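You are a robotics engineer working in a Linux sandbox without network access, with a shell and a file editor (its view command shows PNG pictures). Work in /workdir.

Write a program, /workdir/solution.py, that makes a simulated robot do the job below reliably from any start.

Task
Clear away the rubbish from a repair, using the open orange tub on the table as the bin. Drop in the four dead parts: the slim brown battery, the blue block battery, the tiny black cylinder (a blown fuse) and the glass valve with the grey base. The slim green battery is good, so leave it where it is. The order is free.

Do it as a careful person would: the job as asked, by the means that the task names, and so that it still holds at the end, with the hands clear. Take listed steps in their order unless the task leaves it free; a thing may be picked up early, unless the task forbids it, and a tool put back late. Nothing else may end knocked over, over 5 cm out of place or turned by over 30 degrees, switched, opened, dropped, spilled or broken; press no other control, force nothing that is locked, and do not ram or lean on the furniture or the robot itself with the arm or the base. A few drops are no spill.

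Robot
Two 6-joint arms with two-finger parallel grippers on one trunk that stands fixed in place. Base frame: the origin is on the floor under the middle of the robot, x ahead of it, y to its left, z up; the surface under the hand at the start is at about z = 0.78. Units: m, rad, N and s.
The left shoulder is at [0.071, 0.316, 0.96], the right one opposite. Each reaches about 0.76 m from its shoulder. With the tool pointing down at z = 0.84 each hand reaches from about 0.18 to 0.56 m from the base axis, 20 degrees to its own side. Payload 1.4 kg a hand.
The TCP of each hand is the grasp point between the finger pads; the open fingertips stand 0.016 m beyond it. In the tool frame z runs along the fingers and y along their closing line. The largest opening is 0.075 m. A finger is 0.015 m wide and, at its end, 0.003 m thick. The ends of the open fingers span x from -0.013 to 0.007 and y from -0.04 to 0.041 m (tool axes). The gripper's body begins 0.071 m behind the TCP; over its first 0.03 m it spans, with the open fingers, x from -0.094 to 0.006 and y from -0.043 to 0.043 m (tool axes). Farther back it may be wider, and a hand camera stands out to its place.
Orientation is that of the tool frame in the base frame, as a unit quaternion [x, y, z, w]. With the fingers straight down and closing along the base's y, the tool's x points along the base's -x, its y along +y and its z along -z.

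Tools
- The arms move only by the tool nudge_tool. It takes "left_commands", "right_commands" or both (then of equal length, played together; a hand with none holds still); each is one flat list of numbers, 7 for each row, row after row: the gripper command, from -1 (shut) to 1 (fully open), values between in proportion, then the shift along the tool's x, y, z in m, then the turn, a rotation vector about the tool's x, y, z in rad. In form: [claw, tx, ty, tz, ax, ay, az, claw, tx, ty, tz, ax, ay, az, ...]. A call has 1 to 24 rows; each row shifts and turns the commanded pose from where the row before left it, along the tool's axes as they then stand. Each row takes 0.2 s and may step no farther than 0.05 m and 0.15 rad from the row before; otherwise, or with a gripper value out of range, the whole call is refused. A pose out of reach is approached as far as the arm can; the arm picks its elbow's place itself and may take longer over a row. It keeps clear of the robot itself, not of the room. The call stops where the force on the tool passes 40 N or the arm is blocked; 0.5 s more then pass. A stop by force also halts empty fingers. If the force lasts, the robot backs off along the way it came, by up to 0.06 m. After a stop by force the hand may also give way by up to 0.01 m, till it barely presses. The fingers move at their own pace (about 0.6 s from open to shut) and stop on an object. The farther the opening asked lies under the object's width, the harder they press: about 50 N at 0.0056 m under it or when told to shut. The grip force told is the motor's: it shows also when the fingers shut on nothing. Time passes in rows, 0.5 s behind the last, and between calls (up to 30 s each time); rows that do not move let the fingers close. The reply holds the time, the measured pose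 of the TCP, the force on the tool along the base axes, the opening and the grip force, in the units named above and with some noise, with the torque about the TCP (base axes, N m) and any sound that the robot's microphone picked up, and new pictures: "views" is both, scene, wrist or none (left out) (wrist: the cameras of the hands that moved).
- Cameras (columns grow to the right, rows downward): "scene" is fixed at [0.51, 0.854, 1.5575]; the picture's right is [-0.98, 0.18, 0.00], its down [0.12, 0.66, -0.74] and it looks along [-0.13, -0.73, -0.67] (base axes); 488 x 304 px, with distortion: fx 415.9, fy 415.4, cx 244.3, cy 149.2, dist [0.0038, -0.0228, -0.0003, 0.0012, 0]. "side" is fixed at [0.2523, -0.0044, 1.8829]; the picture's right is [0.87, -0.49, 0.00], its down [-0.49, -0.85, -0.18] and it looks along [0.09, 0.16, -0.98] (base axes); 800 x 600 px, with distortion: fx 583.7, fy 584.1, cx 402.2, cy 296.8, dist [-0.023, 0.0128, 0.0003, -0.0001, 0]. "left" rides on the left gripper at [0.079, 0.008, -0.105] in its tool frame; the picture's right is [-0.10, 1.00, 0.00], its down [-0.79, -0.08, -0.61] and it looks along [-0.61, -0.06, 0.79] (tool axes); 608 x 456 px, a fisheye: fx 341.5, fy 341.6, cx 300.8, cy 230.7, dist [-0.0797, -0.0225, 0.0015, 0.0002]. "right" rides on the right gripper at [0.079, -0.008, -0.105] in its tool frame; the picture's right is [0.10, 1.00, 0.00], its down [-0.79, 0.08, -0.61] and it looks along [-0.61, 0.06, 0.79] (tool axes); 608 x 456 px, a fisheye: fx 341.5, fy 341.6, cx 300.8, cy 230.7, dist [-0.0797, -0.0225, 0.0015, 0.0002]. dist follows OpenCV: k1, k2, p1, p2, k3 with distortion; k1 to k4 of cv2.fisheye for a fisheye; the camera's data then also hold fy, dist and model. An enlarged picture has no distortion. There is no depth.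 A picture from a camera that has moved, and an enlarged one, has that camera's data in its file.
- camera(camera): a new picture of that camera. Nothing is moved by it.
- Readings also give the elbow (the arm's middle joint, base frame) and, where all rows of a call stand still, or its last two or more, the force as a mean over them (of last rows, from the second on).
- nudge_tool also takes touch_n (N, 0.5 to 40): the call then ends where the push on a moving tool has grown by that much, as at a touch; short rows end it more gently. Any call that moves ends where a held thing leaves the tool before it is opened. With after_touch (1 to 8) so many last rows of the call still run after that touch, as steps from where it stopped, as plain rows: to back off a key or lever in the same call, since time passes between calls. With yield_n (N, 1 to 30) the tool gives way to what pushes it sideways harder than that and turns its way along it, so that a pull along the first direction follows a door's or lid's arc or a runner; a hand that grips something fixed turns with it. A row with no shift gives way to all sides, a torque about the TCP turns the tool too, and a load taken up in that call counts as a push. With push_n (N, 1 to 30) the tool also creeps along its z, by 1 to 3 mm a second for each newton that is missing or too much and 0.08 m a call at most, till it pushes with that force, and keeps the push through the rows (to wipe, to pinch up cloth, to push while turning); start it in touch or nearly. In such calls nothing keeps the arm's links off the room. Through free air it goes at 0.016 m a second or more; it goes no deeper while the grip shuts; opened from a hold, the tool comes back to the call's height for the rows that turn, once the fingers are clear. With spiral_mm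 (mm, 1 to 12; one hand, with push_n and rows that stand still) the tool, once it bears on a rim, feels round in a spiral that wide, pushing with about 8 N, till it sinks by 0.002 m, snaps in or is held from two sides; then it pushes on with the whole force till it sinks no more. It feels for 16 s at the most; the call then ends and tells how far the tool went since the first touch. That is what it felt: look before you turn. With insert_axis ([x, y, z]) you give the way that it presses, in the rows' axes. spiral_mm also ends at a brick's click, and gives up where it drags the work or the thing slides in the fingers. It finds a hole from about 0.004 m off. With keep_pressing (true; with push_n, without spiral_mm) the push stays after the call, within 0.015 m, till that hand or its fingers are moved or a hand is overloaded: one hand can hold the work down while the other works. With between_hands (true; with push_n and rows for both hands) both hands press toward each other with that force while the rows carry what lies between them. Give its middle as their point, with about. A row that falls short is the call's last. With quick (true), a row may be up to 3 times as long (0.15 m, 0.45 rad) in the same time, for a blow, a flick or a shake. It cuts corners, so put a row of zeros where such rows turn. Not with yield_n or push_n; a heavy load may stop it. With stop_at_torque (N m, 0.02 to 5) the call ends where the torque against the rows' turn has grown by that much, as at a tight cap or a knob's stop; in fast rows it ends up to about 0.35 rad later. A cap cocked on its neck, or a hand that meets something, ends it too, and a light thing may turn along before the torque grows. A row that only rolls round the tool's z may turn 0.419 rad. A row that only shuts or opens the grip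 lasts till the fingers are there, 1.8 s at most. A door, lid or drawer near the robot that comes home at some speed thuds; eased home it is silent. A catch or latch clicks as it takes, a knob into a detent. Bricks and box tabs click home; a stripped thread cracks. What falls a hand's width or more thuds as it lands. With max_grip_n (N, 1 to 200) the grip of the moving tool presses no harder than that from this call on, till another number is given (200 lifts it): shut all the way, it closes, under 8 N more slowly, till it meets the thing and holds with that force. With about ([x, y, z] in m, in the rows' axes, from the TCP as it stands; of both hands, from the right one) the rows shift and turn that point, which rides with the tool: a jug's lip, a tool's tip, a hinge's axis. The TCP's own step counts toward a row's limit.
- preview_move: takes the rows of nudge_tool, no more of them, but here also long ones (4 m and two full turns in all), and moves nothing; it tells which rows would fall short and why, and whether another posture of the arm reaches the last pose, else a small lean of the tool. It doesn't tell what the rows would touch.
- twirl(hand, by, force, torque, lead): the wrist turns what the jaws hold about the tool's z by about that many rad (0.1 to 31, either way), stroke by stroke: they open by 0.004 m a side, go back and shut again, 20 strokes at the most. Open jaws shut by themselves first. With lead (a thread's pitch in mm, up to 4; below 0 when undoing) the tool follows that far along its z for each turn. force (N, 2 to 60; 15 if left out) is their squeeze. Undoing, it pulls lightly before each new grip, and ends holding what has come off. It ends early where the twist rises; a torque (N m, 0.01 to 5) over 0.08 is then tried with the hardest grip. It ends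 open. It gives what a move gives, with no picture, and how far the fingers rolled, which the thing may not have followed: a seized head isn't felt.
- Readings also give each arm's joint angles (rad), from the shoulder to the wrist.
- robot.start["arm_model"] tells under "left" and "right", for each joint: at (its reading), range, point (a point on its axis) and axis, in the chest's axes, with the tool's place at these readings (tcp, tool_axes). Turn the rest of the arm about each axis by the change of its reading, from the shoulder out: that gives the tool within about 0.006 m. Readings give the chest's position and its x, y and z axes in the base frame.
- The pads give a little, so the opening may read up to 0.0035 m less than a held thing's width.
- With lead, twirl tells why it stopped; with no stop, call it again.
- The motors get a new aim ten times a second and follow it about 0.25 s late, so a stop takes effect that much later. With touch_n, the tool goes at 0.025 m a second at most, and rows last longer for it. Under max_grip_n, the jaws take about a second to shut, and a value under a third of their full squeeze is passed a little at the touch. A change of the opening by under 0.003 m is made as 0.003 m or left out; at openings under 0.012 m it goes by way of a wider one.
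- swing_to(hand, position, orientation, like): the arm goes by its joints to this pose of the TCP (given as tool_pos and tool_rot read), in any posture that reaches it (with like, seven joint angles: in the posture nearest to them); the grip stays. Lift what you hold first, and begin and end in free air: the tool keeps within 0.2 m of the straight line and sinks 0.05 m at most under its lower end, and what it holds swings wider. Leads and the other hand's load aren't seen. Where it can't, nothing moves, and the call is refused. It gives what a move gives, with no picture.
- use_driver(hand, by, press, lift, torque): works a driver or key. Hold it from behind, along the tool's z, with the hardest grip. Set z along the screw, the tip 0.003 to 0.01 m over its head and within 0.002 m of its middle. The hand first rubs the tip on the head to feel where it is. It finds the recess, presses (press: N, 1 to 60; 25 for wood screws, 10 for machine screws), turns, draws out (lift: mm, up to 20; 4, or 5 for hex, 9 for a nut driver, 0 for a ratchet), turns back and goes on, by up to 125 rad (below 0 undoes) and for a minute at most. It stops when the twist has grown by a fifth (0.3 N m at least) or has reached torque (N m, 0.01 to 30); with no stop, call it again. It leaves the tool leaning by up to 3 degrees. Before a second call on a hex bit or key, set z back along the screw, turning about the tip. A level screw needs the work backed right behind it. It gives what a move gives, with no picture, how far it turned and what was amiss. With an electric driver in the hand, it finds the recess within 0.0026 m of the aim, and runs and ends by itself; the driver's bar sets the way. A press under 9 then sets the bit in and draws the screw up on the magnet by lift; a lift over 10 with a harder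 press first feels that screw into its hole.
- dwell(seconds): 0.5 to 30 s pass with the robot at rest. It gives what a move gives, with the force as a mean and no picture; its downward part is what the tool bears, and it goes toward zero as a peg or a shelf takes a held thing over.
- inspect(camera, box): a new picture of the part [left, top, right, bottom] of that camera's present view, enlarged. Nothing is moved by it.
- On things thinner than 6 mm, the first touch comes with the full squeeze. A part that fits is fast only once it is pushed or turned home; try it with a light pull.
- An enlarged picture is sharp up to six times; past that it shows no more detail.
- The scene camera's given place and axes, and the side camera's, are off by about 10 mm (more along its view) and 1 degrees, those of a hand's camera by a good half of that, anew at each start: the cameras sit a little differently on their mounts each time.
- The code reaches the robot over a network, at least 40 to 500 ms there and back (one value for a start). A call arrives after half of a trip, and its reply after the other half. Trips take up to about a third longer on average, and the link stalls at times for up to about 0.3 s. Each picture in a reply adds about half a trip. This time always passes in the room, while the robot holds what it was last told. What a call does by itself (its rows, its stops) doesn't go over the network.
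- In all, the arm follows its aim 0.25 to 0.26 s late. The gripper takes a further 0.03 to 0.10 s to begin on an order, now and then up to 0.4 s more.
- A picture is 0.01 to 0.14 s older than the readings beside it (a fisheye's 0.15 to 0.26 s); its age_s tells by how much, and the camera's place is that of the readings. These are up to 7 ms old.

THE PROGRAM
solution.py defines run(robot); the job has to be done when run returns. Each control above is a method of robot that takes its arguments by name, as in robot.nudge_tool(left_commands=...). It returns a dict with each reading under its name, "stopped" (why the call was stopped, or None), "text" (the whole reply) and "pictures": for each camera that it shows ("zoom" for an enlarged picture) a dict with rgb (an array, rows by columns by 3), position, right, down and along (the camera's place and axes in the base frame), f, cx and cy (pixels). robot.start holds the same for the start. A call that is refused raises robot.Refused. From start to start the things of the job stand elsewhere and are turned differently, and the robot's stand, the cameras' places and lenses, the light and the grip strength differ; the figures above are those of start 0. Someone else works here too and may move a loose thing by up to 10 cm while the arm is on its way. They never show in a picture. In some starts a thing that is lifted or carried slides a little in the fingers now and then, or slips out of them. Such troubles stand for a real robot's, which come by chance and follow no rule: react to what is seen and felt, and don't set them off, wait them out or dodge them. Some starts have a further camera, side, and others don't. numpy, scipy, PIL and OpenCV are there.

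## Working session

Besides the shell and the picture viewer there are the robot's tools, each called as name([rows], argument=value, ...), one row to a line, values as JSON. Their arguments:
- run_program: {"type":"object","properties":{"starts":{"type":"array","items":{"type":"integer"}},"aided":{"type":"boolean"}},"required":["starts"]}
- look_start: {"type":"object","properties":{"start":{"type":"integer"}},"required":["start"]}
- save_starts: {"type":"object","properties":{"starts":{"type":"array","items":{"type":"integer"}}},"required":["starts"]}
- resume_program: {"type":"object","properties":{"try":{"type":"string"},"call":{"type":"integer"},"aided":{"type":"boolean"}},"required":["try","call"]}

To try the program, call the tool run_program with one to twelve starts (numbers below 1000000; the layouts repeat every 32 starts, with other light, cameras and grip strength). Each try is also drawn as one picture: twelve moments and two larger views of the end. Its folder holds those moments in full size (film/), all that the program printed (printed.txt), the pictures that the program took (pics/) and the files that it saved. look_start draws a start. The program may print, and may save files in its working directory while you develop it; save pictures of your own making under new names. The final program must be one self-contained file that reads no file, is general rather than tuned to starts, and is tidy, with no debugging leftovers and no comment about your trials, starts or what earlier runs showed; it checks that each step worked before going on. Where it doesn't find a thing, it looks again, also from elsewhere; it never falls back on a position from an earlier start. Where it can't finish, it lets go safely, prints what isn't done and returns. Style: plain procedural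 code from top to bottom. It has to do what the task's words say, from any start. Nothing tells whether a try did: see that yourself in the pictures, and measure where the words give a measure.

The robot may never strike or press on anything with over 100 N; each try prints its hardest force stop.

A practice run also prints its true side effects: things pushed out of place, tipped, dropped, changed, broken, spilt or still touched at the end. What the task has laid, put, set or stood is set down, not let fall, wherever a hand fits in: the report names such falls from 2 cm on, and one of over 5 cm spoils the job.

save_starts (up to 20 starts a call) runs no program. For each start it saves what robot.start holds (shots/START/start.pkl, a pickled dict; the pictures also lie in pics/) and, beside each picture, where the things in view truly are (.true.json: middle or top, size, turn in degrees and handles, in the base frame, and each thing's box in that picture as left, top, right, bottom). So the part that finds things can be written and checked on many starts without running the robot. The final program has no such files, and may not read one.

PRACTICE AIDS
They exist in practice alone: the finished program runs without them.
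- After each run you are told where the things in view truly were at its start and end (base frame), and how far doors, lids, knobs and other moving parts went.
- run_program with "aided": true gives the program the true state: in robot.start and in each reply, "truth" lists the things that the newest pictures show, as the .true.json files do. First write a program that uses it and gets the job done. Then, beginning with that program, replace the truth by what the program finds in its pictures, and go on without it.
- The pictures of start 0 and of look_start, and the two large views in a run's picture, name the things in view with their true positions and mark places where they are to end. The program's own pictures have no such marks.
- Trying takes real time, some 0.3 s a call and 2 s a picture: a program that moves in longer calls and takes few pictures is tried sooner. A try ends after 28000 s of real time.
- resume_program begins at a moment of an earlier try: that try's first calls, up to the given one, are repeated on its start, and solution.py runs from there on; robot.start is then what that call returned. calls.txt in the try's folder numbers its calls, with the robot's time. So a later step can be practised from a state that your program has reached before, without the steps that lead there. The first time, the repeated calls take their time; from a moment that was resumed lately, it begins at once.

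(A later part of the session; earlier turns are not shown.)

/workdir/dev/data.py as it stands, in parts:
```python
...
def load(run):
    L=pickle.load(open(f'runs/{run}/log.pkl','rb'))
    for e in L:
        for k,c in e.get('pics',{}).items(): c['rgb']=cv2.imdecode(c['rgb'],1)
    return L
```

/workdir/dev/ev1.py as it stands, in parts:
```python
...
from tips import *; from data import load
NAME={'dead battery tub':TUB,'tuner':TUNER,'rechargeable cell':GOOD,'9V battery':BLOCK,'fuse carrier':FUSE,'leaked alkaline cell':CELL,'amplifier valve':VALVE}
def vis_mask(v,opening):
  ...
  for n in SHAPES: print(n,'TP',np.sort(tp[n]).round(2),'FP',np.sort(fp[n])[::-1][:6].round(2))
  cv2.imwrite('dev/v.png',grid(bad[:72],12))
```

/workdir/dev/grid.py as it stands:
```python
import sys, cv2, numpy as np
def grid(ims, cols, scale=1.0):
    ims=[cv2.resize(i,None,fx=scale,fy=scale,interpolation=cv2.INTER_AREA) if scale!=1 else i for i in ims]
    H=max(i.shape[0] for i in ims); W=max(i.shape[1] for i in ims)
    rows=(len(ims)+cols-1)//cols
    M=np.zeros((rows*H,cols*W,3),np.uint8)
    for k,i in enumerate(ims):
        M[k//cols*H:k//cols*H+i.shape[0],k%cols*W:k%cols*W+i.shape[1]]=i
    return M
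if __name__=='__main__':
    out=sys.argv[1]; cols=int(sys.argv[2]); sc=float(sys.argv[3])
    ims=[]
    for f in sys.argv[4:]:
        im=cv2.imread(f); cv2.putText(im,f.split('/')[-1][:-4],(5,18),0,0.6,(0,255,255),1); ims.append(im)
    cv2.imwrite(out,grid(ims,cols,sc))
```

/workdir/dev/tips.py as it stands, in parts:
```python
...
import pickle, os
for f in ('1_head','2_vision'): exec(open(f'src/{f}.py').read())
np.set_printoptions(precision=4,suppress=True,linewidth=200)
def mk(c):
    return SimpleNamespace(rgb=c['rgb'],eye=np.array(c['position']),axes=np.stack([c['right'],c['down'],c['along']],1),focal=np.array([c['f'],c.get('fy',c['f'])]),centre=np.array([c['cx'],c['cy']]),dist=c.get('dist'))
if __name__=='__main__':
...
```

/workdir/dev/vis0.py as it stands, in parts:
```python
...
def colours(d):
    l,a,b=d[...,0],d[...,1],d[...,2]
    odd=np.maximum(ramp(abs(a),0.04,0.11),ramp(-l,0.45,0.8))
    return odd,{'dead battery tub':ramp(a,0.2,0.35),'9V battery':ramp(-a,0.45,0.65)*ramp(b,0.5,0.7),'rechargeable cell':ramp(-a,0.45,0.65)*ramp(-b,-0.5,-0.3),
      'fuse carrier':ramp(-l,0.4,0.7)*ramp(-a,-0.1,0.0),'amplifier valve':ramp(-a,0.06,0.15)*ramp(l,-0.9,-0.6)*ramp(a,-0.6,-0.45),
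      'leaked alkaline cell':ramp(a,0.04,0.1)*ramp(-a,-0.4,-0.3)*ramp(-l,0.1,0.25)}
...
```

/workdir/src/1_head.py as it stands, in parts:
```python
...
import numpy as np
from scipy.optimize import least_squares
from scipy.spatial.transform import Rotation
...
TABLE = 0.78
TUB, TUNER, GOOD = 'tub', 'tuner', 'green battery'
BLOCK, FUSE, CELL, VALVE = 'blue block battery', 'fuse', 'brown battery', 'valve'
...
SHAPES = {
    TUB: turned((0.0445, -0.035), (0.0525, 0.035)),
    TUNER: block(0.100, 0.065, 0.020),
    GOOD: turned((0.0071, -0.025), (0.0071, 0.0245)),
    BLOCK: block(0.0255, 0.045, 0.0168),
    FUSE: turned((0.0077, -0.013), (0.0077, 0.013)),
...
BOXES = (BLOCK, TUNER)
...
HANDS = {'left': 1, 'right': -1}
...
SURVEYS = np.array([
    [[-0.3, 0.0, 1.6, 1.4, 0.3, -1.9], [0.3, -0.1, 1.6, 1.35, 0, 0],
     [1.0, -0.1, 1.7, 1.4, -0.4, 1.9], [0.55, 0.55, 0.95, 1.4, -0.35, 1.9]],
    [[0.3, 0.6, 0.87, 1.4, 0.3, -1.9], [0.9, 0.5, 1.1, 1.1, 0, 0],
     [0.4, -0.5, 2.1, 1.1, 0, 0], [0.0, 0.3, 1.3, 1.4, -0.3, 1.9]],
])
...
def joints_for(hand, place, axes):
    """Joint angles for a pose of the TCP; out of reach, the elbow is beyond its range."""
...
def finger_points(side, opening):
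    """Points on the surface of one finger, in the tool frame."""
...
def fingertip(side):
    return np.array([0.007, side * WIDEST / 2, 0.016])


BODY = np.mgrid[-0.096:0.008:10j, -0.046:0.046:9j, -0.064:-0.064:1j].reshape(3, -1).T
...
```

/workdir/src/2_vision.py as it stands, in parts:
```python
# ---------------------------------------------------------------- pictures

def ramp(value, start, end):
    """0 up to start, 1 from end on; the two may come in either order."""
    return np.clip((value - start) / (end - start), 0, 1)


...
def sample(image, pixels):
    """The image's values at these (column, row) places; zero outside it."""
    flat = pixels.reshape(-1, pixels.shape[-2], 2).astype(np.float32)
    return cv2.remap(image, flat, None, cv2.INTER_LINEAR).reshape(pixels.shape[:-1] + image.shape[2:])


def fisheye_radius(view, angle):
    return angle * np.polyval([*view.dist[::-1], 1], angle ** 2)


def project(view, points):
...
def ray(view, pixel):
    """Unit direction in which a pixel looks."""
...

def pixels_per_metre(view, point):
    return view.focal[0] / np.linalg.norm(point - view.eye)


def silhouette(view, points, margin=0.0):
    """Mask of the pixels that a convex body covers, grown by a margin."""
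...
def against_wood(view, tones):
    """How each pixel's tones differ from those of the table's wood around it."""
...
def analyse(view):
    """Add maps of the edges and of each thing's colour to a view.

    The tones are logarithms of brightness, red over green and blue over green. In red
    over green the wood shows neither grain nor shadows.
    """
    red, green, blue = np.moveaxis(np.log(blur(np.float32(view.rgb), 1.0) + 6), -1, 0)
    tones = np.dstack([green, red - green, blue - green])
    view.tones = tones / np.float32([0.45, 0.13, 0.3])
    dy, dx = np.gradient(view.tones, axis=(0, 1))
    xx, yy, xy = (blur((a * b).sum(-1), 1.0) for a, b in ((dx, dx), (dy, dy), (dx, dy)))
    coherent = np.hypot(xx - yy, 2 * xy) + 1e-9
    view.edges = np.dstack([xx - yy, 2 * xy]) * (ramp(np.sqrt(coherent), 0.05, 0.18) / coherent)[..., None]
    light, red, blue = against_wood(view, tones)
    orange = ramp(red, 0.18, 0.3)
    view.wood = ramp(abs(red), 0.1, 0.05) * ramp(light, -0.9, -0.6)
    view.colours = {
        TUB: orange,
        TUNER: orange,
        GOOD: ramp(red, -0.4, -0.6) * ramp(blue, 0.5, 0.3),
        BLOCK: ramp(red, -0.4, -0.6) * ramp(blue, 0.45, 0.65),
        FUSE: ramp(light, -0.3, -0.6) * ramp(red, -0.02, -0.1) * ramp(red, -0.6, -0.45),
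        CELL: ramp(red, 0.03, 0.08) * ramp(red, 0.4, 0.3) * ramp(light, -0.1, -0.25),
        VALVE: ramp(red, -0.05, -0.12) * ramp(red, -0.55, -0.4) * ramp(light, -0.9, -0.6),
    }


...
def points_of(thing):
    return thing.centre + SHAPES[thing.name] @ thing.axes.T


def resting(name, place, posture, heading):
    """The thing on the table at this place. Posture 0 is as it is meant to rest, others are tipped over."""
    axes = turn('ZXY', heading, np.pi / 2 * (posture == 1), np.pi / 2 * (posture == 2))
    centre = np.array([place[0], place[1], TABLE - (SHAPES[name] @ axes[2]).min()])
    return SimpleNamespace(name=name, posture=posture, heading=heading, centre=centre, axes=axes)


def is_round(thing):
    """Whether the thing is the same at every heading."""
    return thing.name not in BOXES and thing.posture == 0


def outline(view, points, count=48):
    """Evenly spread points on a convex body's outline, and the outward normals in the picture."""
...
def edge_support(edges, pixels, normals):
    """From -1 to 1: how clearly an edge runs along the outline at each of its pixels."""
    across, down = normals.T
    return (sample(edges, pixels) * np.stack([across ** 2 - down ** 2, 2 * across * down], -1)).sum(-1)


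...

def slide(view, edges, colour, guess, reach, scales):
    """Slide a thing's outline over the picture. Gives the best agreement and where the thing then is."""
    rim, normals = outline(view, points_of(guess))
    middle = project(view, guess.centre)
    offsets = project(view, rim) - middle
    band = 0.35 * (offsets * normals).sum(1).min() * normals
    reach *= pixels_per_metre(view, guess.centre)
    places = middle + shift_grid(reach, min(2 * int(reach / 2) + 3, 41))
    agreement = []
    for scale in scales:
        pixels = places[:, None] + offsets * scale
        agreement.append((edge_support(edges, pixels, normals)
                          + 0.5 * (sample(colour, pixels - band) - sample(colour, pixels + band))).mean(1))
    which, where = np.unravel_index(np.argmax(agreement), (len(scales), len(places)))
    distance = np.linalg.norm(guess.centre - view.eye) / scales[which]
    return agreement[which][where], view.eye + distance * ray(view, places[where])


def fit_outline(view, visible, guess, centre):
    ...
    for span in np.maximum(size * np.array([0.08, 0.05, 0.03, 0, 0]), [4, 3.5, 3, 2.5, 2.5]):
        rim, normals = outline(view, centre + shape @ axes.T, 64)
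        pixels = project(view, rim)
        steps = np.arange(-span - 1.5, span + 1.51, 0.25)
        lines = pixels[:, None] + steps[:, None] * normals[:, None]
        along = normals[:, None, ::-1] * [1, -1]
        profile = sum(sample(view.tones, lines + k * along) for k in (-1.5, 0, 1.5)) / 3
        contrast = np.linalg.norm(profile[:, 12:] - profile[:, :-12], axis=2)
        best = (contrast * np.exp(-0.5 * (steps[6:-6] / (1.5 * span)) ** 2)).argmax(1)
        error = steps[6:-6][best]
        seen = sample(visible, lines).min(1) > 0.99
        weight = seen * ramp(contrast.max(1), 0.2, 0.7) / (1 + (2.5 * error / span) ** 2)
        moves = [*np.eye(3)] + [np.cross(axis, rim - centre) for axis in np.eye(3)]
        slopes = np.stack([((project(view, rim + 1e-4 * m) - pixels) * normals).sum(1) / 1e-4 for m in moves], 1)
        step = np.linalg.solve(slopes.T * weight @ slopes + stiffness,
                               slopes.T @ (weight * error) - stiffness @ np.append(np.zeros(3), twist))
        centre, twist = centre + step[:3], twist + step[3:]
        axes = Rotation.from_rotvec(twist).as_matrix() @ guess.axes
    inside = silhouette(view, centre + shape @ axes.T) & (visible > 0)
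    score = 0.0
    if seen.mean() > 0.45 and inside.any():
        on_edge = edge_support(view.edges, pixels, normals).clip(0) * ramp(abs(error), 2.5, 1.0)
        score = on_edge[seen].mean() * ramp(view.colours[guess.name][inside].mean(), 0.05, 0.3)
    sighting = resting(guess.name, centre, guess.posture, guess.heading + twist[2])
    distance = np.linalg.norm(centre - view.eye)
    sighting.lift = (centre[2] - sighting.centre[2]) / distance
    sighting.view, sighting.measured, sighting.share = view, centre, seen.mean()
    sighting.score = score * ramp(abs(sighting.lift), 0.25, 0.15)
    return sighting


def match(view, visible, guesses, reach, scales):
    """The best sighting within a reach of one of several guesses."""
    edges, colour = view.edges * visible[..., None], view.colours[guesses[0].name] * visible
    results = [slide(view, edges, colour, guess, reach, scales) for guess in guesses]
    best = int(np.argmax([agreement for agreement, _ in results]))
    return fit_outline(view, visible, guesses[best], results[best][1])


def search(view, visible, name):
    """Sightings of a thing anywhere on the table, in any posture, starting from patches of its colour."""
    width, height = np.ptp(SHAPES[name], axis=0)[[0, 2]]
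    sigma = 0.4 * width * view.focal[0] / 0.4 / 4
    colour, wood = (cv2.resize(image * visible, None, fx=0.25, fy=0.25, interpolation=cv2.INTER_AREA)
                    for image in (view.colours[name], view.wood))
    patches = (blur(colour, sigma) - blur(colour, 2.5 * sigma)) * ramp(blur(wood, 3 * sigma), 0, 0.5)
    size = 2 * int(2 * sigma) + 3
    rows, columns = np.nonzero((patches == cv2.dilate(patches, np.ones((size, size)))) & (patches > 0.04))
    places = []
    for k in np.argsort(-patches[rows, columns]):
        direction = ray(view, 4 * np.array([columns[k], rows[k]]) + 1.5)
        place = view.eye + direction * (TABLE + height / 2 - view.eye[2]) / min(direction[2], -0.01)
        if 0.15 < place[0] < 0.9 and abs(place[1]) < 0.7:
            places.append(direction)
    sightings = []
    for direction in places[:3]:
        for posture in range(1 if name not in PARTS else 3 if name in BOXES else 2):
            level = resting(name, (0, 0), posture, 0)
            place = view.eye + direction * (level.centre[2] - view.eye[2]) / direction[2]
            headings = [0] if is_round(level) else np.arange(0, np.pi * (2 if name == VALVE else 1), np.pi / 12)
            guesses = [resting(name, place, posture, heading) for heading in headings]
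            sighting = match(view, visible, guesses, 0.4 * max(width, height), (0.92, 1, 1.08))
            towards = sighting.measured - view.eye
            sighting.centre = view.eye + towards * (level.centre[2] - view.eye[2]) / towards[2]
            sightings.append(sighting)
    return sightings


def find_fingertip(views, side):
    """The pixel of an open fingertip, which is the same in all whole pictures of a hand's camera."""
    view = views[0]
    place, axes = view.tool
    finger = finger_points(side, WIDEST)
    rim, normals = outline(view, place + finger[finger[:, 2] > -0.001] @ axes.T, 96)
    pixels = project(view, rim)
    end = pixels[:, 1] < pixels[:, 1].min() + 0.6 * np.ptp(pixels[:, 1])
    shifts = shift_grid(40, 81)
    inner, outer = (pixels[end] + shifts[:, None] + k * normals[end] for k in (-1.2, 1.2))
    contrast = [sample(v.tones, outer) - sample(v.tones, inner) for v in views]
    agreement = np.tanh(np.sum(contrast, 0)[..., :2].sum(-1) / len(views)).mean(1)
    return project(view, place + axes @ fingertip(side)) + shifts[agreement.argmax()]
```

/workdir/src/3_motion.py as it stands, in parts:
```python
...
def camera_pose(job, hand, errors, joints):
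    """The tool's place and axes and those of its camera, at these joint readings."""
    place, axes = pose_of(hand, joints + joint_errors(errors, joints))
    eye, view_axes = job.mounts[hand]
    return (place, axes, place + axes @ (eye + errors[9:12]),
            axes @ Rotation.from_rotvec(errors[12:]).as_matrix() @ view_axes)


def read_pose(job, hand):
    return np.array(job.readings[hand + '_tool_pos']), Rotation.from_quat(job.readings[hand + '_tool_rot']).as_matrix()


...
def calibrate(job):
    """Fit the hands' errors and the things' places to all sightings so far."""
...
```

```bash
cd /workdir
python3 - <<'E'
s=open('src/2_vision.py').read()
a=s.index('def search('); b=s.index('def find_fingertip')
s=s[:a]+'''def islands(view, visible, name):
    """Pixels in the middle of the patches that could be this thing, the likeliest first."""
    colour = view.colours[name] * visible
    land = colour > 0.5
    if name not in (TUB, TUNER):
        land = ((view.odd > 0.5) & (view.colours[TUB] < 0.5) & (visible > 0)) | ~view.clear
    land = cv2.morphologyEx(np.uint8(land), cv2.MORPH_CLOSE, np.ones((3, 3)))
    count, labels, stats, _ = cv2.connectedComponentsWithStats(land)
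    rows, columns = np.indices(labels.shape)
    amount, row, column = (np.bincount(labels.ravel(), (colour * k).ravel(), count) for k in (1, rows, columns))
    size = np.sort(np.ptp(SHAPES[name], axis=0))
    found = []
    for k in np.nonzero(amount[1:] > 10)[0] + 1:
        pixel = np.array([column[k], row[k]]) / amount[k]
        place = on_table(view, ray(view, pixel), size[1] / 2)
        scale = pixels_per_metre(view, place)
        share = amount[k] / scale ** 2 / (size[0] * size[1])
        extent = stats[k, 2:4].max() / scale
        if 0.15 < place[0] < 0.9 and abs(place[1]) < 0.7 and share > 0.1 and size[0] / 2 < extent < size[2] + 0.06:
            found.append((min(share, 1) * amount[k] / stats[k, 4], pixel))
    return [pixel for _, pixel in sorted(found, key=lambda f: -f[0])[:3]]


def search(view, visible, name):
    """Sightings of a thing anywhere on the table and in any posture, from the islands of its colour in the wood."""
    sightings = []
    for pixel in islands(view, visible, name):
        for posture in range(1 if name not in PARTS else 3 if name in BOXES else 2):
            level = resting(name, (0, 0), posture, 0)
            height = level.centre[2] - TABLE
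            headings = [0] if is_round(level) else np.arange(0, np.pi * (2 if name == VALVE else 1), np.pi / 12)
            guesses = [resting(name, on_table(view, ray(view, pixel), height), posture, h) for h in headings]
            sighting = match(view, visible, guesses, 0.4 * np.ptp(SHAPES[name]), (0.92, 1, 1.08))
            sighting.centre = on_table(view, sighting.measured - view.eye, height)
            if name != TUB:
                body = sighting.measured + SHAPES[name] @ sighting.axes.T
                shore = silhouette(view, body, 0.008) & ~silhouette(view, body, 0.003) & (visible > 0)
                sighting.score *= ramp(view.odd[shore].mean() if shore.any() else 1, 0.45, 0.1)
            sightings.append(sighting)
    return sightings


'''+s[b:]
s=s.replace('''def pixels_per_metre''','''def on_table(view, direction, height):
    """Where a line of sight comes down to this height over the table."""
    return view.eye + direction * (TABLE + height - view.eye[2]) / min(direction[2], -0.001)


def pixels_per_metre''')
s=s.replace("    view.wood = ramp(abs(red), 0.1, 0.05) * ramp(light, -0.9, -0.6)\n","    view.odd = np.maximum(ramp(abs(red), 0.04, 0.1), ramp(light, -0.5, -0.9))\n")
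s=s.replace("0.5 * (sample(colour, pixels - band) - sample(colour, pixels + band))","0.5 * (sample(odd, pixels - band) - sample(odd, pixels + band))").replace("def slide(view, edges, colour,","def slide(view, edges, odd,")
s=s.replace("edges, colour = view.edges * visible[..., None], view.colours[guesses[0].name] * visible","edges, odd = view.edges * visible[..., None], view.odd * visible + 0.5 * (1 - visible)").replace("slide(view, edges, colour,","slide(view, edges, odd,")
open('src/2_vision.py','w').write(s)
E
cat > src/4_looking.py <<'E'
# ---------------------------------------------------------------- looking

TILES = [[20, 0, 280, 260], [174, 0, 434, 260], [328, 0, 588, 260]]


def camera_axes(picture):
    return np.column_stack([picture['right'], picture['down'], picture['along']])


def take_view(job, hand, box=None):
    """A picture of a hand's camera, whole or an enlarged part of it."""
    if box is None:
        picture = job.robot.camera(camera=hand)['pictures'][hand]
    else:
        picture = job.robot.inspect(camera=hand, box=box)['pictures']['zoom']
    eye, view_axes = job.mounts[hand]
    axes = camera_axes(picture) @ view_axes.T
    view = SimpleNamespace(
        hand=hand, joints=joints_for(hand, picture['position'] - axes @ eye, axes), rgb=picture['rgb'],
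        focal=np.array([picture['f'], picture.get('fy', picture['f'])]),
        centre=np.array([picture['cx'], picture['cy']]), dist=picture.get('dist'))
    analyse(view)
    place_view(job, view)
    return view


def place_view(job, view):
    """Give a view its true pose, as far as it is known, and mark the pixels that the hand leaves clear."""
    place, axes, view.eye, view.axes = camera_pose(job, view.hand, job.errors[view.hand], view.joints)
    view.tool = place, axes
    rows, columns = np.indices(view.rgb.shape[:2])
    view.clear = np.ones(rows.shape, bool)
    if view.dist is not None:
        view.clear = np.hypot(columns - view.centre[0], rows - view.centre[1]) < fisheye_radius(view, 1.0) * view.focal[0]
    view.clear[[0, -1]] = view.clear[:, [0, -1]] = False
    opening = job.readings[view.hand + '_grip_width']
    for points in (finger_points(1, opening), finger_points(-1, opening), BODY):
        view.clear &= ~silhouette(view, place + points @ axes.T, 0.0015)
    if job.load and job.load.hand == view.hand:
        view.clear &= ~silhouette(view, place + job.load.points @ axes.T, 0.004)


def record(job, sighting, thing):
    view = sighting.view
    job.sightings.append(SimpleNamespace(
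        hand=view.hand, joints=view.joints, offset=(sighting.measured - view.eye) @ view.axes, thing=thing))


def agree(one, other):
    turned_by = (one.heading - other.heading + np.pi / 2) % np.pi - np.pi / 2
    return (one.posture == other.posture and np.linalg.norm(one.centre - other.centre) < 0.05
            and (is_round(one) or abs(turned_by) < 0.3))


def elect(sightings):
    """The best group of sightings that agree, one from each pose of the hands, and its worth."""
    best, best_worth = [], 0.0
    for leader in sightings:
        group = {}
        for other in sorted(sightings, key=lambda s: s.score):
            if agree(leader, other):
                group[other.view.stop] = other
        worth = sum(s.score - 0.3 for s in group.values()) * (0.8 if leader.posture else 1)
        if worth > best_worth:
            best, best_worth = sorted(group.values(), key=lambda s: -s.score), worth
    return best, best_worth
E
cat > dev/ev2.py <<'E'
import sys,time,glob,json,pickle,os; sys.path.insert(0,'dev')
from grid import grid
for f in ('1_head','2_vision','3_motion','4_looking'): exec(open(f'src/{f}.py').read())
np.set_printoptions(precision=3,suppress=True,linewidth=200)
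NAME={'dead battery tub':TUB,'tuner':TUNER,'rechargeable cell':GOOD,'9V battery':BLOCK,'fuse carrier':FUSE,'leaked alkaline cell':CELL,'amplifier valve':VALVE}
def pic(f):
    c={k:np.array(v) if isinstance(v,list) else v for k,v in json.load(open(f[:-3]+'json')).items()}; c['rgb']=cv2.imread(f)[:,:,::-1].copy(); return c
class Fake:
    def camera(s,camera): return {'pictures':{camera:s.p}}
    def inspect(s,camera,box): return {'pictures':{'zoom':s.p}}
def crop(v,s,text,col,size=150):
    px=project(v,outline(v,s.measured+SHAPES[s.name]@s.axes.T)[0]); c=(px.min(0)+px.max(0))/2; k=size/(np.ptp(px,axis=0).max()*1.3+16)
    M=np.array([[k,0,size/2-k*c[0]],[0,k,size/2-k*c[1]]]); im=cv2.warpAffine(np.clip(v.rgb[:,:,::-1]*1.4,0,255).astype(np.uint8),M,(size,size),flags=cv2.INTER_CUBIC)
    for p in px: cv2.circle(im,tuple((k*(p-c)+size/2).round().astype(int)),0,(0,255,255),-1)
    cv2.putText(im,text,(2,12),0,.45,col); return im
def mkjob(run,st):
    job=SimpleNamespace(robot=Fake(),readings=st,errors={h:np.zeros(15) for h in HANDS},mounts={},load=None,sightings=[],fingertips={h:[] for h in HANDS},things={})
    for h in HANDS:
        c=pic(f'{run}/pics/000_{h}.png'); p,R=read_pose(job,h); job.mounts[h]=((c['position']-p)@R,R.T@camera_axes(c))
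    return job
if __name__=='__main__':
  ims=[]; SAVE={}
  for s in map(int,sys.argv[1:]):
    t0=time.time(); run=f'runs/007_start{s}'; D=pickle.load(open(run+'/truth.pkl','rb')); job=mkjob(run,D['start'])
    T={NAME[n]:t for n,t in D['truth'].items() if n in NAME}; views=[]; stop=0
    for f in sorted(glob.glob(run+'/pics/*.png')):
        b=os.path.basename(f)[:-4]
        if b.startswith('000'): continue
        job.robot.p=pic(f)
        if b[4:] in HANDS: h=b[4:]; stop+=1; v=take_view(job,h)
        else: v=take_view(job,h,1)
        v.stop=stop; views.append(v)
    for h in HANDS:
        raw=[v for v in views if v.hand==h and v.dist is not None]
        job.fingertips[h]=[(fingertip(sd),ray(raw[0],find_fingertip(raw,sd))@raw[0].axes) for sd in (1,-1)]
    calibrate(job)
    for v in views: place_view(job,v); v.visible=np.float32(v.clear)
    print('== start',s,'t %.0f'%(time.time()-t0))
    for n in (TUB,TUNER,GOOD,BLOCK,VALVE,FUSE,CELL):
        S=[x for v in views for x in search(v,v.visible,n) if x.score>0.35]
        g,w=elect(S); g2,w2=elect([x for x in S if not g or not agree(x,g[0])])
        err=np.linalg.norm((g[0].centre-T[n]['centre'])[:2]) if g and n in T else -1
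        print('  %-6s w %.2f p%s'%(n[:6],w,g[0].posture if g else '-'),np.array([x.score for x in g]).round(2),'zoom',sum(x.view.dist is None for x in g),'err %.3f'%err,'| 2nd %.2f'%w2,g2 and ('p%d d %.2f'%(g2[0].posture,np.linalg.norm(g2[0].centre-g[0].centre))))
        if g2 and (np.linalg.norm(g2[0].centre-g[0].centre)>0.06): ims.append(crop(g2[0].view,g2[0],'%d F %s%d %.2f'%(s,n[:4],g2[0].posture,g2[0].score),(0,0,255)))
        if g:
            ims.append(crop(g[-1].view,g[-1],'%d %s %.2f'%(s,n[:4],g[-1].score),(255,255,255)))
            th=resting(n,g[0].centre,g[0].posture,g[0].heading); job.things[n]=th
            for x in g: record(job,x,th)
            for x in S:
                if agree(x,g[0]): x.view.visible[silhouette(x.view,x.measured+SHAPES[n]@x.axes.T,0.002)]=0
    t1=time.time(); calibrate(job)
    print('  after BA',{n[:4]:(1000*(t.centre-T[n]['centre'])[:2]).round(0).tolist() for n,t in job.things.items() if n in T},'t %.0f %.1f'%(t1-t0,time.time()-t1))
    SAVE[s]=(job.mounts,job.fingertips,job.sightings,T)
  pickle.dump(SAVE,open('dev/sight.pkl','wb'))
  cv2.imwrite('dev/v.png',grid(ims[:72],12))
E
python3 dev/ev2.py 14 20 6 22 31 9 21
```

```text
== start 14 t 2
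  tub    w 3.82 p0 [0.99 0.96 0.95 0.91 0.91 0.9 ] zoom 1 err 0.021 | 2nd 1.22 p0 d 0.05
  tuner  w 0.66 p0 [0.96] zoom 1 err 0.009 | 2nd 0.50 p0 d 0.06
  green  w 3.32 p0 [0.98 0.97 0.96 0.96 0.94] zoom 4 err 0.036 | 2nd 0.64 p0 d 0.07
  blue b w 1.63 p0 [0.77 0.74 0.7  0.62] zoom 3 err 0.032 | 2nd 1.09 p2 d 0.03
  valve  w 0.34 p1 [0.73] zoom 0 err 0.765 | 2nd 0.31 p0 d 0.77
  fuse   w 2.25 p0 [0.96 0.96 0.95 0.58] zoom 4 err 0.028 | 2nd 1.05 p1 d 0.03
  brown  w 2.15 p0 [0.8  0.7  0.64 0.62 0.6  0.59] zoom 2 err 0.020 | 2nd 0.42 p0 d 0.17
  after BA {'tub': [-13.0, -12.0], 'tune': [7.0, -3.0], 'gree': [-6.0, -19.0], 'blue': [-11.0, -3.0], 'valv': [709.0, 385.0], 'fuse': [-13.0, -4.0], 'brow': [-7.0, -5.0]} t 19 0.2
== start 20 t 2
  tub    w 2.46 p0 [0.98 0.95 0.86 0.86] zoom 2 err 0.036 | 2nd 0.76 p0 d 0.56
  tuner  w 1.75 p0 [0.93 0.88 0.84] zoom 1 err 0.026 | 2nd 0.72 p0 d 0.06
  green  w 1.32 p0 [0.97 0.95] zoom 2 err -1.000 | 2nd 0.00 []
  blue b w 1.23 p0 [0.83 0.77 0.53] zoom 2 err 0.037 | 2nd 0.59 p2 d 0.01
  valve  w 1.07 p1 [0.78 0.63 0.57 0.56] zoom 4 err 0.266 | 2nd 0.64 p0 d 0.03
  fuse   w 3.27 p0 [0.98 0.97 0.96 0.94 0.92] zoom 4 err 0.028 | 2nd 1.30 p0 d 0.06
  brown  w 1.05 p0 [0.6  0.58 0.47 0.46 0.45] zoom 3 err 0.010 | 2nd 0.32 p1 d 0.05
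  after BA {'tub': [15.0, 11.0], 'tune': [-13.0, 9.0], 'blue': [12.0, 14.0], 'valv': [-58.0, 267.0], 'fuse': [16.0, 4.0], 'brow': [9.0, 18.0]} t 15 0.2
== start 6 t 2
  tub    w 3.66 p0 [0.99 0.95 0.94 0.87 0.86 0.85] zoom 2 err 0.011 | 2nd 0.60 p0 d 0.47
  tuner  w 2.44 p0 [0.95 0.85 0.8  0.74 0.59] zoom 1 err 0.061 | 2nd 1.05 p0 d 0.05
  green  w 4.52 p0 [0.98 0.97 0.96 0.96 0.92 0.92 0.91] zoom 4 err 0.022 | 2nd 0.00 []
  blue b w 1.63 p0 [0.84 0.82 0.55 0.52 0.4 ] zoom 3 err 0.032 | 2nd 0.71 p2 d 0.00
  valve  w 2.42 p0 [0.84 0.83 0.81 0.72 0.71] zoom 3 err 0.007 | 2nd 0.34 p1 d 0.03
  fuse   w 3.60 p0 [0.99 0.96 0.96 0.96 0.86 0.67] zoom 4 err 0.007 | 2nd 0.63 p1 d 0.03
  brown  w 0.96 p0 [0.67 0.63 0.48 0.38] zoom 4 err 0.051 | 2nd 0.34 p0 d 0.32
  after BA {'tub': [6.0, 8.0], 'tune': [-13.0, 12.0], 'gree': [0.0, 13.0], 'blue': [-4.0, 10.0], 'valv': [8.0, 4.0], 'fuse': [4.0, 2.0], 'brow': [4.0, 12.0]} t 15 0.2
== start 22 t 2
  tub    w 1.53 p0 [0.86 0.82 0.74] zoom 0 err 0.014 | 2nd 0.83 p0 d 0.40
  tuner  w 2.46 p0 [0.88 0.87 0.85 0.64 0.55 0.47] zoom 0 err 0.016 | 2nd 0.13 p0 d 0.32
  green  w 2.59 p0 [0.97 0.97 0.96 0.9 ] zoom 3 err 0.014 | 2nd 0.00 []
  blue b w 2.41 p0 [0.89 0.89 0.89 0.78 0.46] zoom 4 err 0.003 | 2nd 0.83 p2 d 0.01
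  valve  w 0.95 p0 [0.83 0.72] zoom 1 err 0.013 | 2nd 0.63 p1 d 0.31
  fuse   w 3.85 p0 [0.97 0.97 0.95 0.95 0.92 0.88] zoom 6 err 0.012 | 2nd 1.03 p1 d 0.01
  brown  w 1.15 p0 [0.76 0.56 0.52 0.51] zoom 0 err 0.021 | 2nd 0.49 p0 d 0.82
  after BA {'tub': [19.0, 5.0], 'tune': [5.0, 5.0], 'gree': [13.0, 6.0], 'blue': [9.0, 1.0], 'valv': [22.0, -0.0], 'fuse': [17.0, -6.0], 'brow': [5.0, 5.0]} t 15 0.1
== start 31 t 2
  tub    w 3.71 p0 [0.96 0.95 0.93 0.92 0.88 0.87] zoom 2 err 0.044 | 2nd 1.20 p0 d 0.07
  tuner  w 2.76 p0 [0.93 0.89 0.83 0.81 0.79] zoom 1 err 0.015 | 2nd 1.55 p0 d 0.07
  green  w 3.31 p0 [0.97 0.97 0.96 0.96 0.95] zoom 4 err 0.023 | 2nd 0.66 p0 d 0.06
  blue b w 0.72 p0 [0.83 0.41 0.37] zoom 2 err 0.017 | 2nd 0.30 p1 d 0.01
  valve  w 0.91 p0 [0.87 0.64] zoom 1 err 0.020 | 2nd 0.33 p1 d 0.89
  fuse   w 2.18 p0 [0.99 0.96 0.91 0.51] zoom 3 err 0.012 | 2nd 0.60 p1 d 0.01
  brown  w 1.27 p0 [0.78 0.6  0.57 0.52] zoom 2 err 0.027 | 2nd 0.68 p1 d 0.31
  after BA {'tub': [4.0, 10.0], 'tune': [-17.0, 11.0], 'gree': [-0.0, 11.0], 'blue': [2.0, 1.0], 'valv': [7.0, 9.0], 'fuse': [9.0, 7.0], 'brow': [-0.0, 3.0]} t 16 0.2
== start 9 t 2
  tub    w 2.49 p0 [0.98 0.93 0.91 0.88] zoom 1 err 0.022 | 2nd 0.43 p0 d 0.66
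  tuner  w 1.65 p0 [0.93 0.84 0.79] zoom 0 err 0.006 | 2nd 0.49 p0 d 0.14
  green  w 1.99 p0 [0.98 0.97 0.94] zoom 2 err -1.000 | 2nd 0.00 []
  blue b w 0.92 p0 [0.88 0.63] zoom 2 err 0.004 | 2nd 0.29 p1 d 0.02
  valve  w 1.43 p0 [0.8  0.77 0.76] zoom 2 err 0.010 | 2nd 1.22 p1 d 0.31
  fuse   w 2.43 p0 [0.97 0.94 0.9  0.64 0.48] zoom 3 err 0.020 | 2nd 0.84 p1 d 0.01
  brown  w 0.44 p0 [0.67 0.37] zoom 1 err 0.010 | 2nd 0.29 p0 d 0.17
  after BA {'tub': [14.0, -15.0], 'tune': [6.0, -7.0], 'blue': [9.0, -13.0], 'valv': [12.0, -19.0], 'fuse': [5.0, -11.0], 'brow': [12.0, -14.0]} t 17 0.1
== start 21 t 2
  tub    w 1.98 p0 [0.99 0.98 0.91] zoom 2 err 0.007 | 2nd 1.81 p0 d 0.08
  tuner  w 1.20 p0 [0.95 0.85] zoom 0 err 0.009 | 2nd 0.49 p0 d 0.10
  green  w 2.68 p0 [0.97 0.97 0.97 0.97] zoom 3 err 0.007 | 2nd 0.59 p0 d 0.11
  blue b w 1.31 p0 [0.89 0.86 0.46] zoom 2 err 0.002 | 2nd 0.49 p0 d 0.07
  valve  w 0.91 p0 [0.76 0.75] zoom 1 err 0.012 | 2nd 0.57 p0 d 0.33
  fuse   w 2.65 p0 [0.98 0.97 0.96 0.95] zoom 2 err 0.003 | 2nd 1.05 p1 d 0.03
  brown  w 0.35 p0 [0.65] zoom 1 err 0.284 | 2nd 0.10 p1 d 0.45
  after BA {'tub': [13.0, 12.0], 'tune': [-8.0, -1.0], 'gree': [2.0, 13.0], 'blue': [10.0, -2.0], 'valv': [27.0, 6.0], 'fuse': [10.0, 1.0], 'brow': [-103.0, -259.0]} t 14 0.1
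```

View /workdir/dev/v.png

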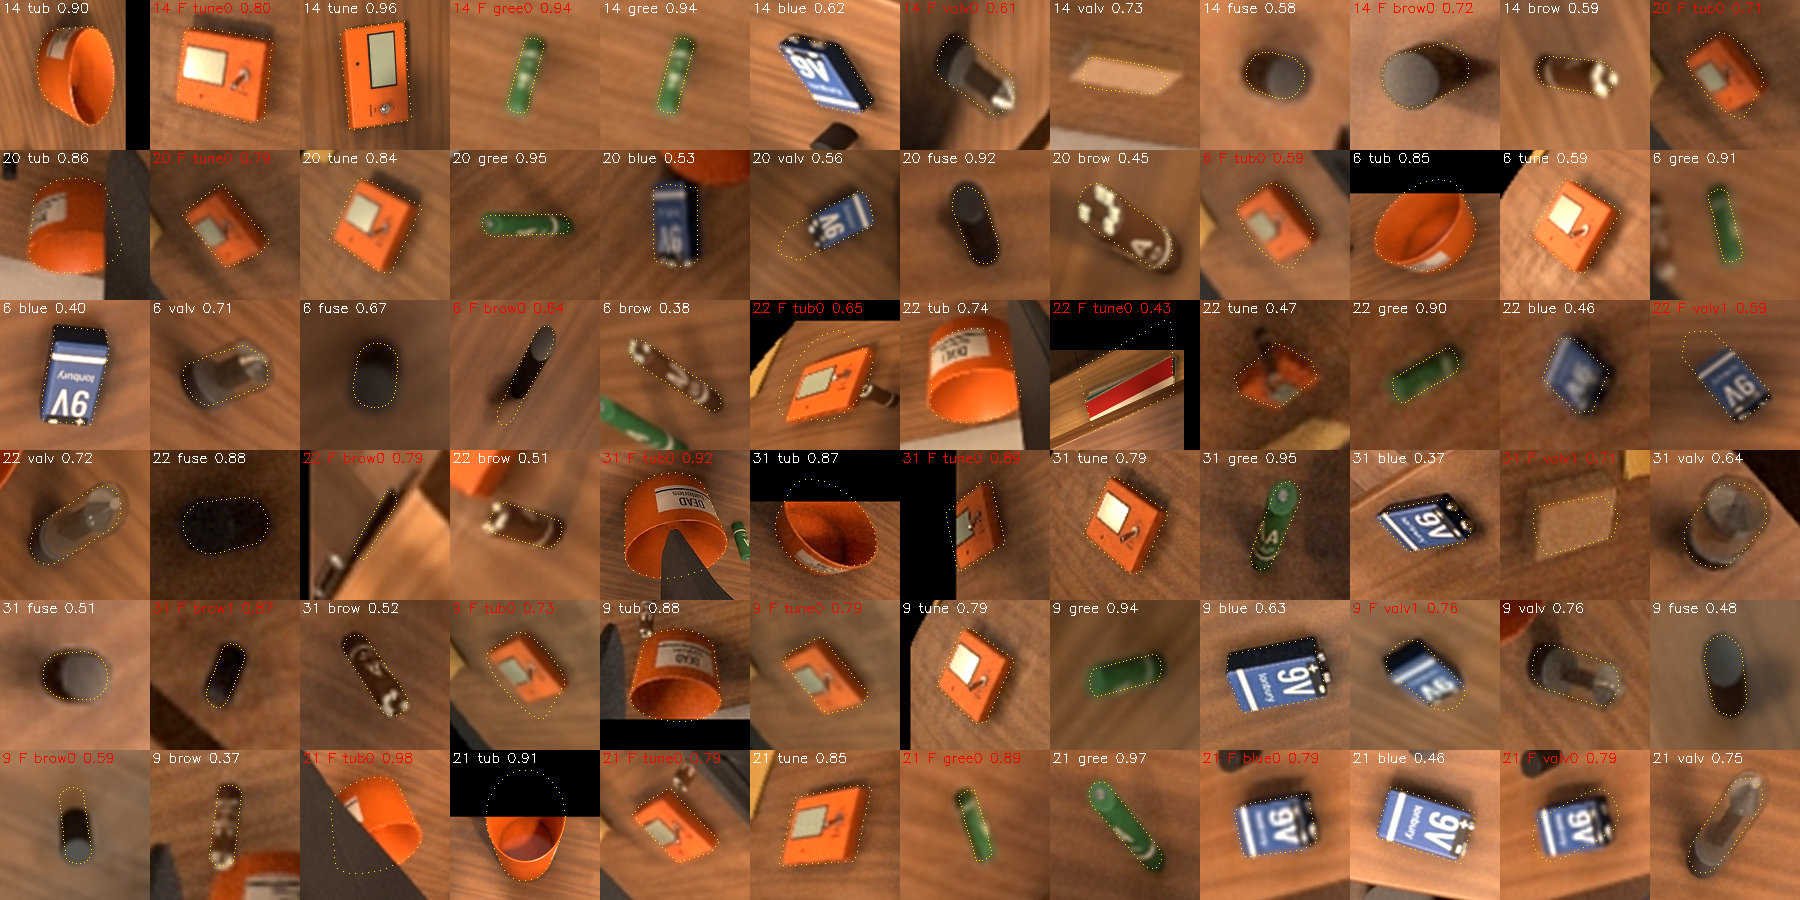

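```bash
cd /workdir && python3 - <<'E'
s=open('src/2_vision.py').read()
s=s.replace('''        best = (contrast * np.exp(-0.5 * (steps[6:-6] / (1.5 * span)) ** 2)).argmax(1)
        error = steps[6:-6][best]
''','''        peaks = ramp(contrast, 0.15, 0.7) * (contrast == maximum_filter1d(contrast, 7))
        merit = peaks * contrast ** 0.2 * np.exp(-0.5 * (steps[6:-6] / span) ** 2)
        error, strength = steps[6:-6][merit.argmax(1)], peaks[range(len(rim)), merit.argmax(1)]
''').replace("weight = seen * ramp(contrast.max(1), 0.2, 0.7) /","weight = seen * strength /")
s=s.replace("        score = on_edge[seen]","        DBG[:]=[edge_support(view.edges, pixels, normals).clip(0)[seen].mean(),(strength*ramp(abs(error), 2.0, 0.7))[seen].mean(),view.colours[guess.name][inside].mean()]\n        score = on_edge[seen]")
s=s.replace("    light, red, blue = against_wood(view, tones)\n","    light, red, blue = view.rel = against_wood(view, tones)\n")
s+="DBG=[0,0,0]\n"
open('src/2_vision.py','w').write(s)
s=open('src/1_head.py').read()
s=s.replace("from scipy.optimize","from scipy.ndimage import maximum_filter1d\nfrom scipy.optimize")
open('src/1_head.py','w').write(s)
E
cat > dev/ev3.py <<'E'
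import sys; sys.path.insert(0,'dev')
from ev2 import *
import ev2
def load_views(s):
    run=f'runs/007_start{s}'; D=pickle.load(open(run+'/truth.pkl','rb')); job=mkjob(run,D['start'])
    T={NAME[n]:t for n,t in D['truth'].items() if n in NAME}; views=[]; stop=0
    for f in sorted(glob.glob(run+'/pics/*.png')):
        b=os.path.basename(f)[:-4]
        if b.startswith('000'): continue
        job.robot.p=pic(f)
        if b[4:] in HANDS: h=b[4:]; stop+=1; v=take_view(job,h)
        else: v=take_view(job,h,1)
        v.stop=stop; views.append(v)
    for h in HANDS:
        raw=[v for v in views if v.hand==h and v.dist is not None]
        job.fingertips[h]=[(fingertip(sd),ray(raw[0],find_fingertip(raw,sd))@raw[0].axes) for sd in (1,-1)]
    calibrate(job)
    for v in views: place_view(job,v)
    return job,views,T
if __name__=='__main__':
  R={}; ims=[]; PX={}
  for s in (14,20,6,22,31,9,21):
    job,views,T=load_views(s); th={}
    for n in (TUB,GOOD,BLOCK,FUSE):
        g,w=elect([x for v in views for x in search(v,np.float32(v.clear),n) if x.score>0.35])
        th[n]=resting(n,g[0].centre,0,g[0].heading)
        for x in g: record(job,x,th[n])
    calibrate(job)
    for v in views: place_view(job,v)
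    ns=[n for n in th if n in T]; A=np.linalg.lstsq(np.array([[1,0,-T[n]['centre'][1]] for n in ns]+[[0,1,T[n]['centre'][0]] for n in ns]),np.array([(th[n].centre-T[n]['centre'])[k] for k in (0,1) for n in ns]),rcond=None)[0]
    for n in (CELL,VALVE):
        c=T[n]['centre']; th[n]=resting(n,(c[0]+A[0]-A[2]*c[1],c[1]+A[1]+A[2]*c[0]),0,0)
    for n in (CELL,VALVE,FUSE,BLOCK):
        for v in views:
            px=project(v,points_of(th[n])); vis=np.float32(v.clear); d=np.linalg.norm(th[n].centre-v.eye)
            if sample(vis,px).min()<1 or d>0.6: continue
            x=match(v,vis,[th[n]],0.015,(0.96,1,1.04)); body=x.measured+SHAPES[n]@x.axes.T
            shore=silhouette(v,body,0.008)&~silhouette(v,body,0.003)&v.clear
            prop=any(np.linalg.norm(p-project(v,x.measured))<0.03*pixels_per_metre(v,x.measured) for p in islands(v,vis,n))
            R.setdefault((n,v.dist is None),[]).append([*ev2.DBG,v.odd[shore].mean(),x.lift,np.linalg.norm(x.measured-v.eye)/d,prop,x.score])
            if v.dist is None:
                PX.setdefault(n,[]).append(v.rel[:,silhouette(v,body)].T[::3])
                PX.setdefault('shore',[]).append(v.rel[:,shore].T[::9])
                if n in(CELL,VALVE) and not prop:
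                    ims.append(crop(v,x,'%d %.2f'%(s,x.score),(255,255,255))); w=SimpleNamespace(**vars(v)); w.rgb=np.uint8(np.dstack([v.odd,v.colours[n],~v.clear])*180); ims.append(crop(w,x,'',(0,0,0)))
  print('edge peak colour shore lift range prop score')
  for k,a in R.items():
    a=np.array(a,float); print(k,len(a)); print(np.percentile(a,[10,50,90],axis=0).round(2), a[:,6].mean())
  cv2.imwrite('dev/v.png',grid(ims[:60],12))
  hs=[]
  for n,a in PX.items():
    a=np.vstack(a)
    for j,rg in ((0,(-2,1.5)),(2,(-0.6,1.6))):
        H=np.histogram2d(a[:,j],a[:,1],(175,180),(rg,(-1.4,0.4)))[0][::-1]; H=np.uint8(255*(H/H.max())**0.35); H=cv2.cvtColor(cv2.resize(H,None,fx=2,fy=2),cv2.COLOR_GRAY2BGR)
        for r in np.arange(-1.4,0.41,0.2): cv2.line(H,(int((r+1.4)*200),0),(int((r+1.4)*200),350),(0,0,200) if abs(r)<.01 else (60,60,0))
        for r in np.arange(-2,1.6,0.5): y=int(350-(r-rg[0])/(rg[1]-rg[0])*350); cv2.line(H,(0,y),(360,y),(0,0,200) if r==0 else (60,60,0))
        cv2.putText(H,n[:6]+(' light' if j==0 else ' blue'),(2,14),0,.5,(0,255,255)); hs.append(H)
  cv2.imwrite('dev/h.png',grid(hs[0::2]+hs[1::2],5))
E
python3 dev/ev3.py
```

```text
edge peak colour shore lift range prop score
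('brown battery', True) 44
[[ 0.53  0.74  0.03  0.   -0.12  1.03  0.    0.01]
 [ 0.66  0.8   0.31  0.01 -0.05  1.07  1.    0.53]
 [ 0.73  0.87  0.48  0.16 -0.02  1.17  1.    0.7 ]] 0.6136363636363636
('brown battery', False) 26
[[ 0.51  0.71  0.03  0.   -0.13  1.03  0.    0.  ]
 [ 0.57  0.8   0.26  0.   -0.05  1.08  1.    0.45]
 [ 0.69  0.93  0.48  0.14 -0.02  1.17  1.    0.68]] 0.7307692307692307
('valve', True) 41
[[ 0.76  0.55  0.64  0.01 -0.07  1.03  0.    0.61]
 [ 0.84  0.66  0.8   0.04 -0.04  1.07  0.    0.67]
 [ 0.89  0.82  0.89  0.22 -0.01  1.11  1.    0.79]] 0.4878048780487805
('valve', False) 15
[[ 0.76  0.71  0.64  0.   -0.09  1.06  0.    0.65]
 [ 0.8   0.79  0.79  0.04 -0.06  1.1   1.    0.75]
 [ 0.86  0.89  0.9   0.14 -0.04  1.11  1.    0.81]] 0.8
('fuse', False) 28
[[ 0.88  0.98  0.18  0.   -0.15  1.12  1.    0.43]
 [ 0.93  1.    0.45  0.   -0.11  1.16  1.    0.9 ]
 [ 0.96  1.    0.64  0.03 -0.08  1.2   1.    0.96]] 1.0
('fuse', True) 64
[[ 0.85  0.88  0.11  0.   -0.16  1.04  0.    0.15]
 [ 0.94  0.98  0.44  0.02 -0.07  1.1   1.    0.89]
 [ 0.97  1.    0.66  0.11 -0.03  1.2   1.    0.96]] 0.859375
('blue block battery', False) 30
[[ 0.8   0.88  0.04  0.   -0.08  1.    0.    0.  ]
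 [ 0.84  0.93  0.18  0.02 -0.05  1.07  1.    0.42]
 [ 0.89  0.98  0.29  0.15 -0.    1.14  1.    0.78]] 0.8333333333333334
('blue block battery', True) 57
[[ 0.79  0.83  0.03  0.01 -0.07  0.99  0.    0.  ]
 [ 0.84  0.93  0.19  0.06 -0.02  1.03  1.    0.4 ]
 [ 0.89  0.98  0.37  0.19  0.01  1.1   1.    0.85]] 0.7368421052631579
```

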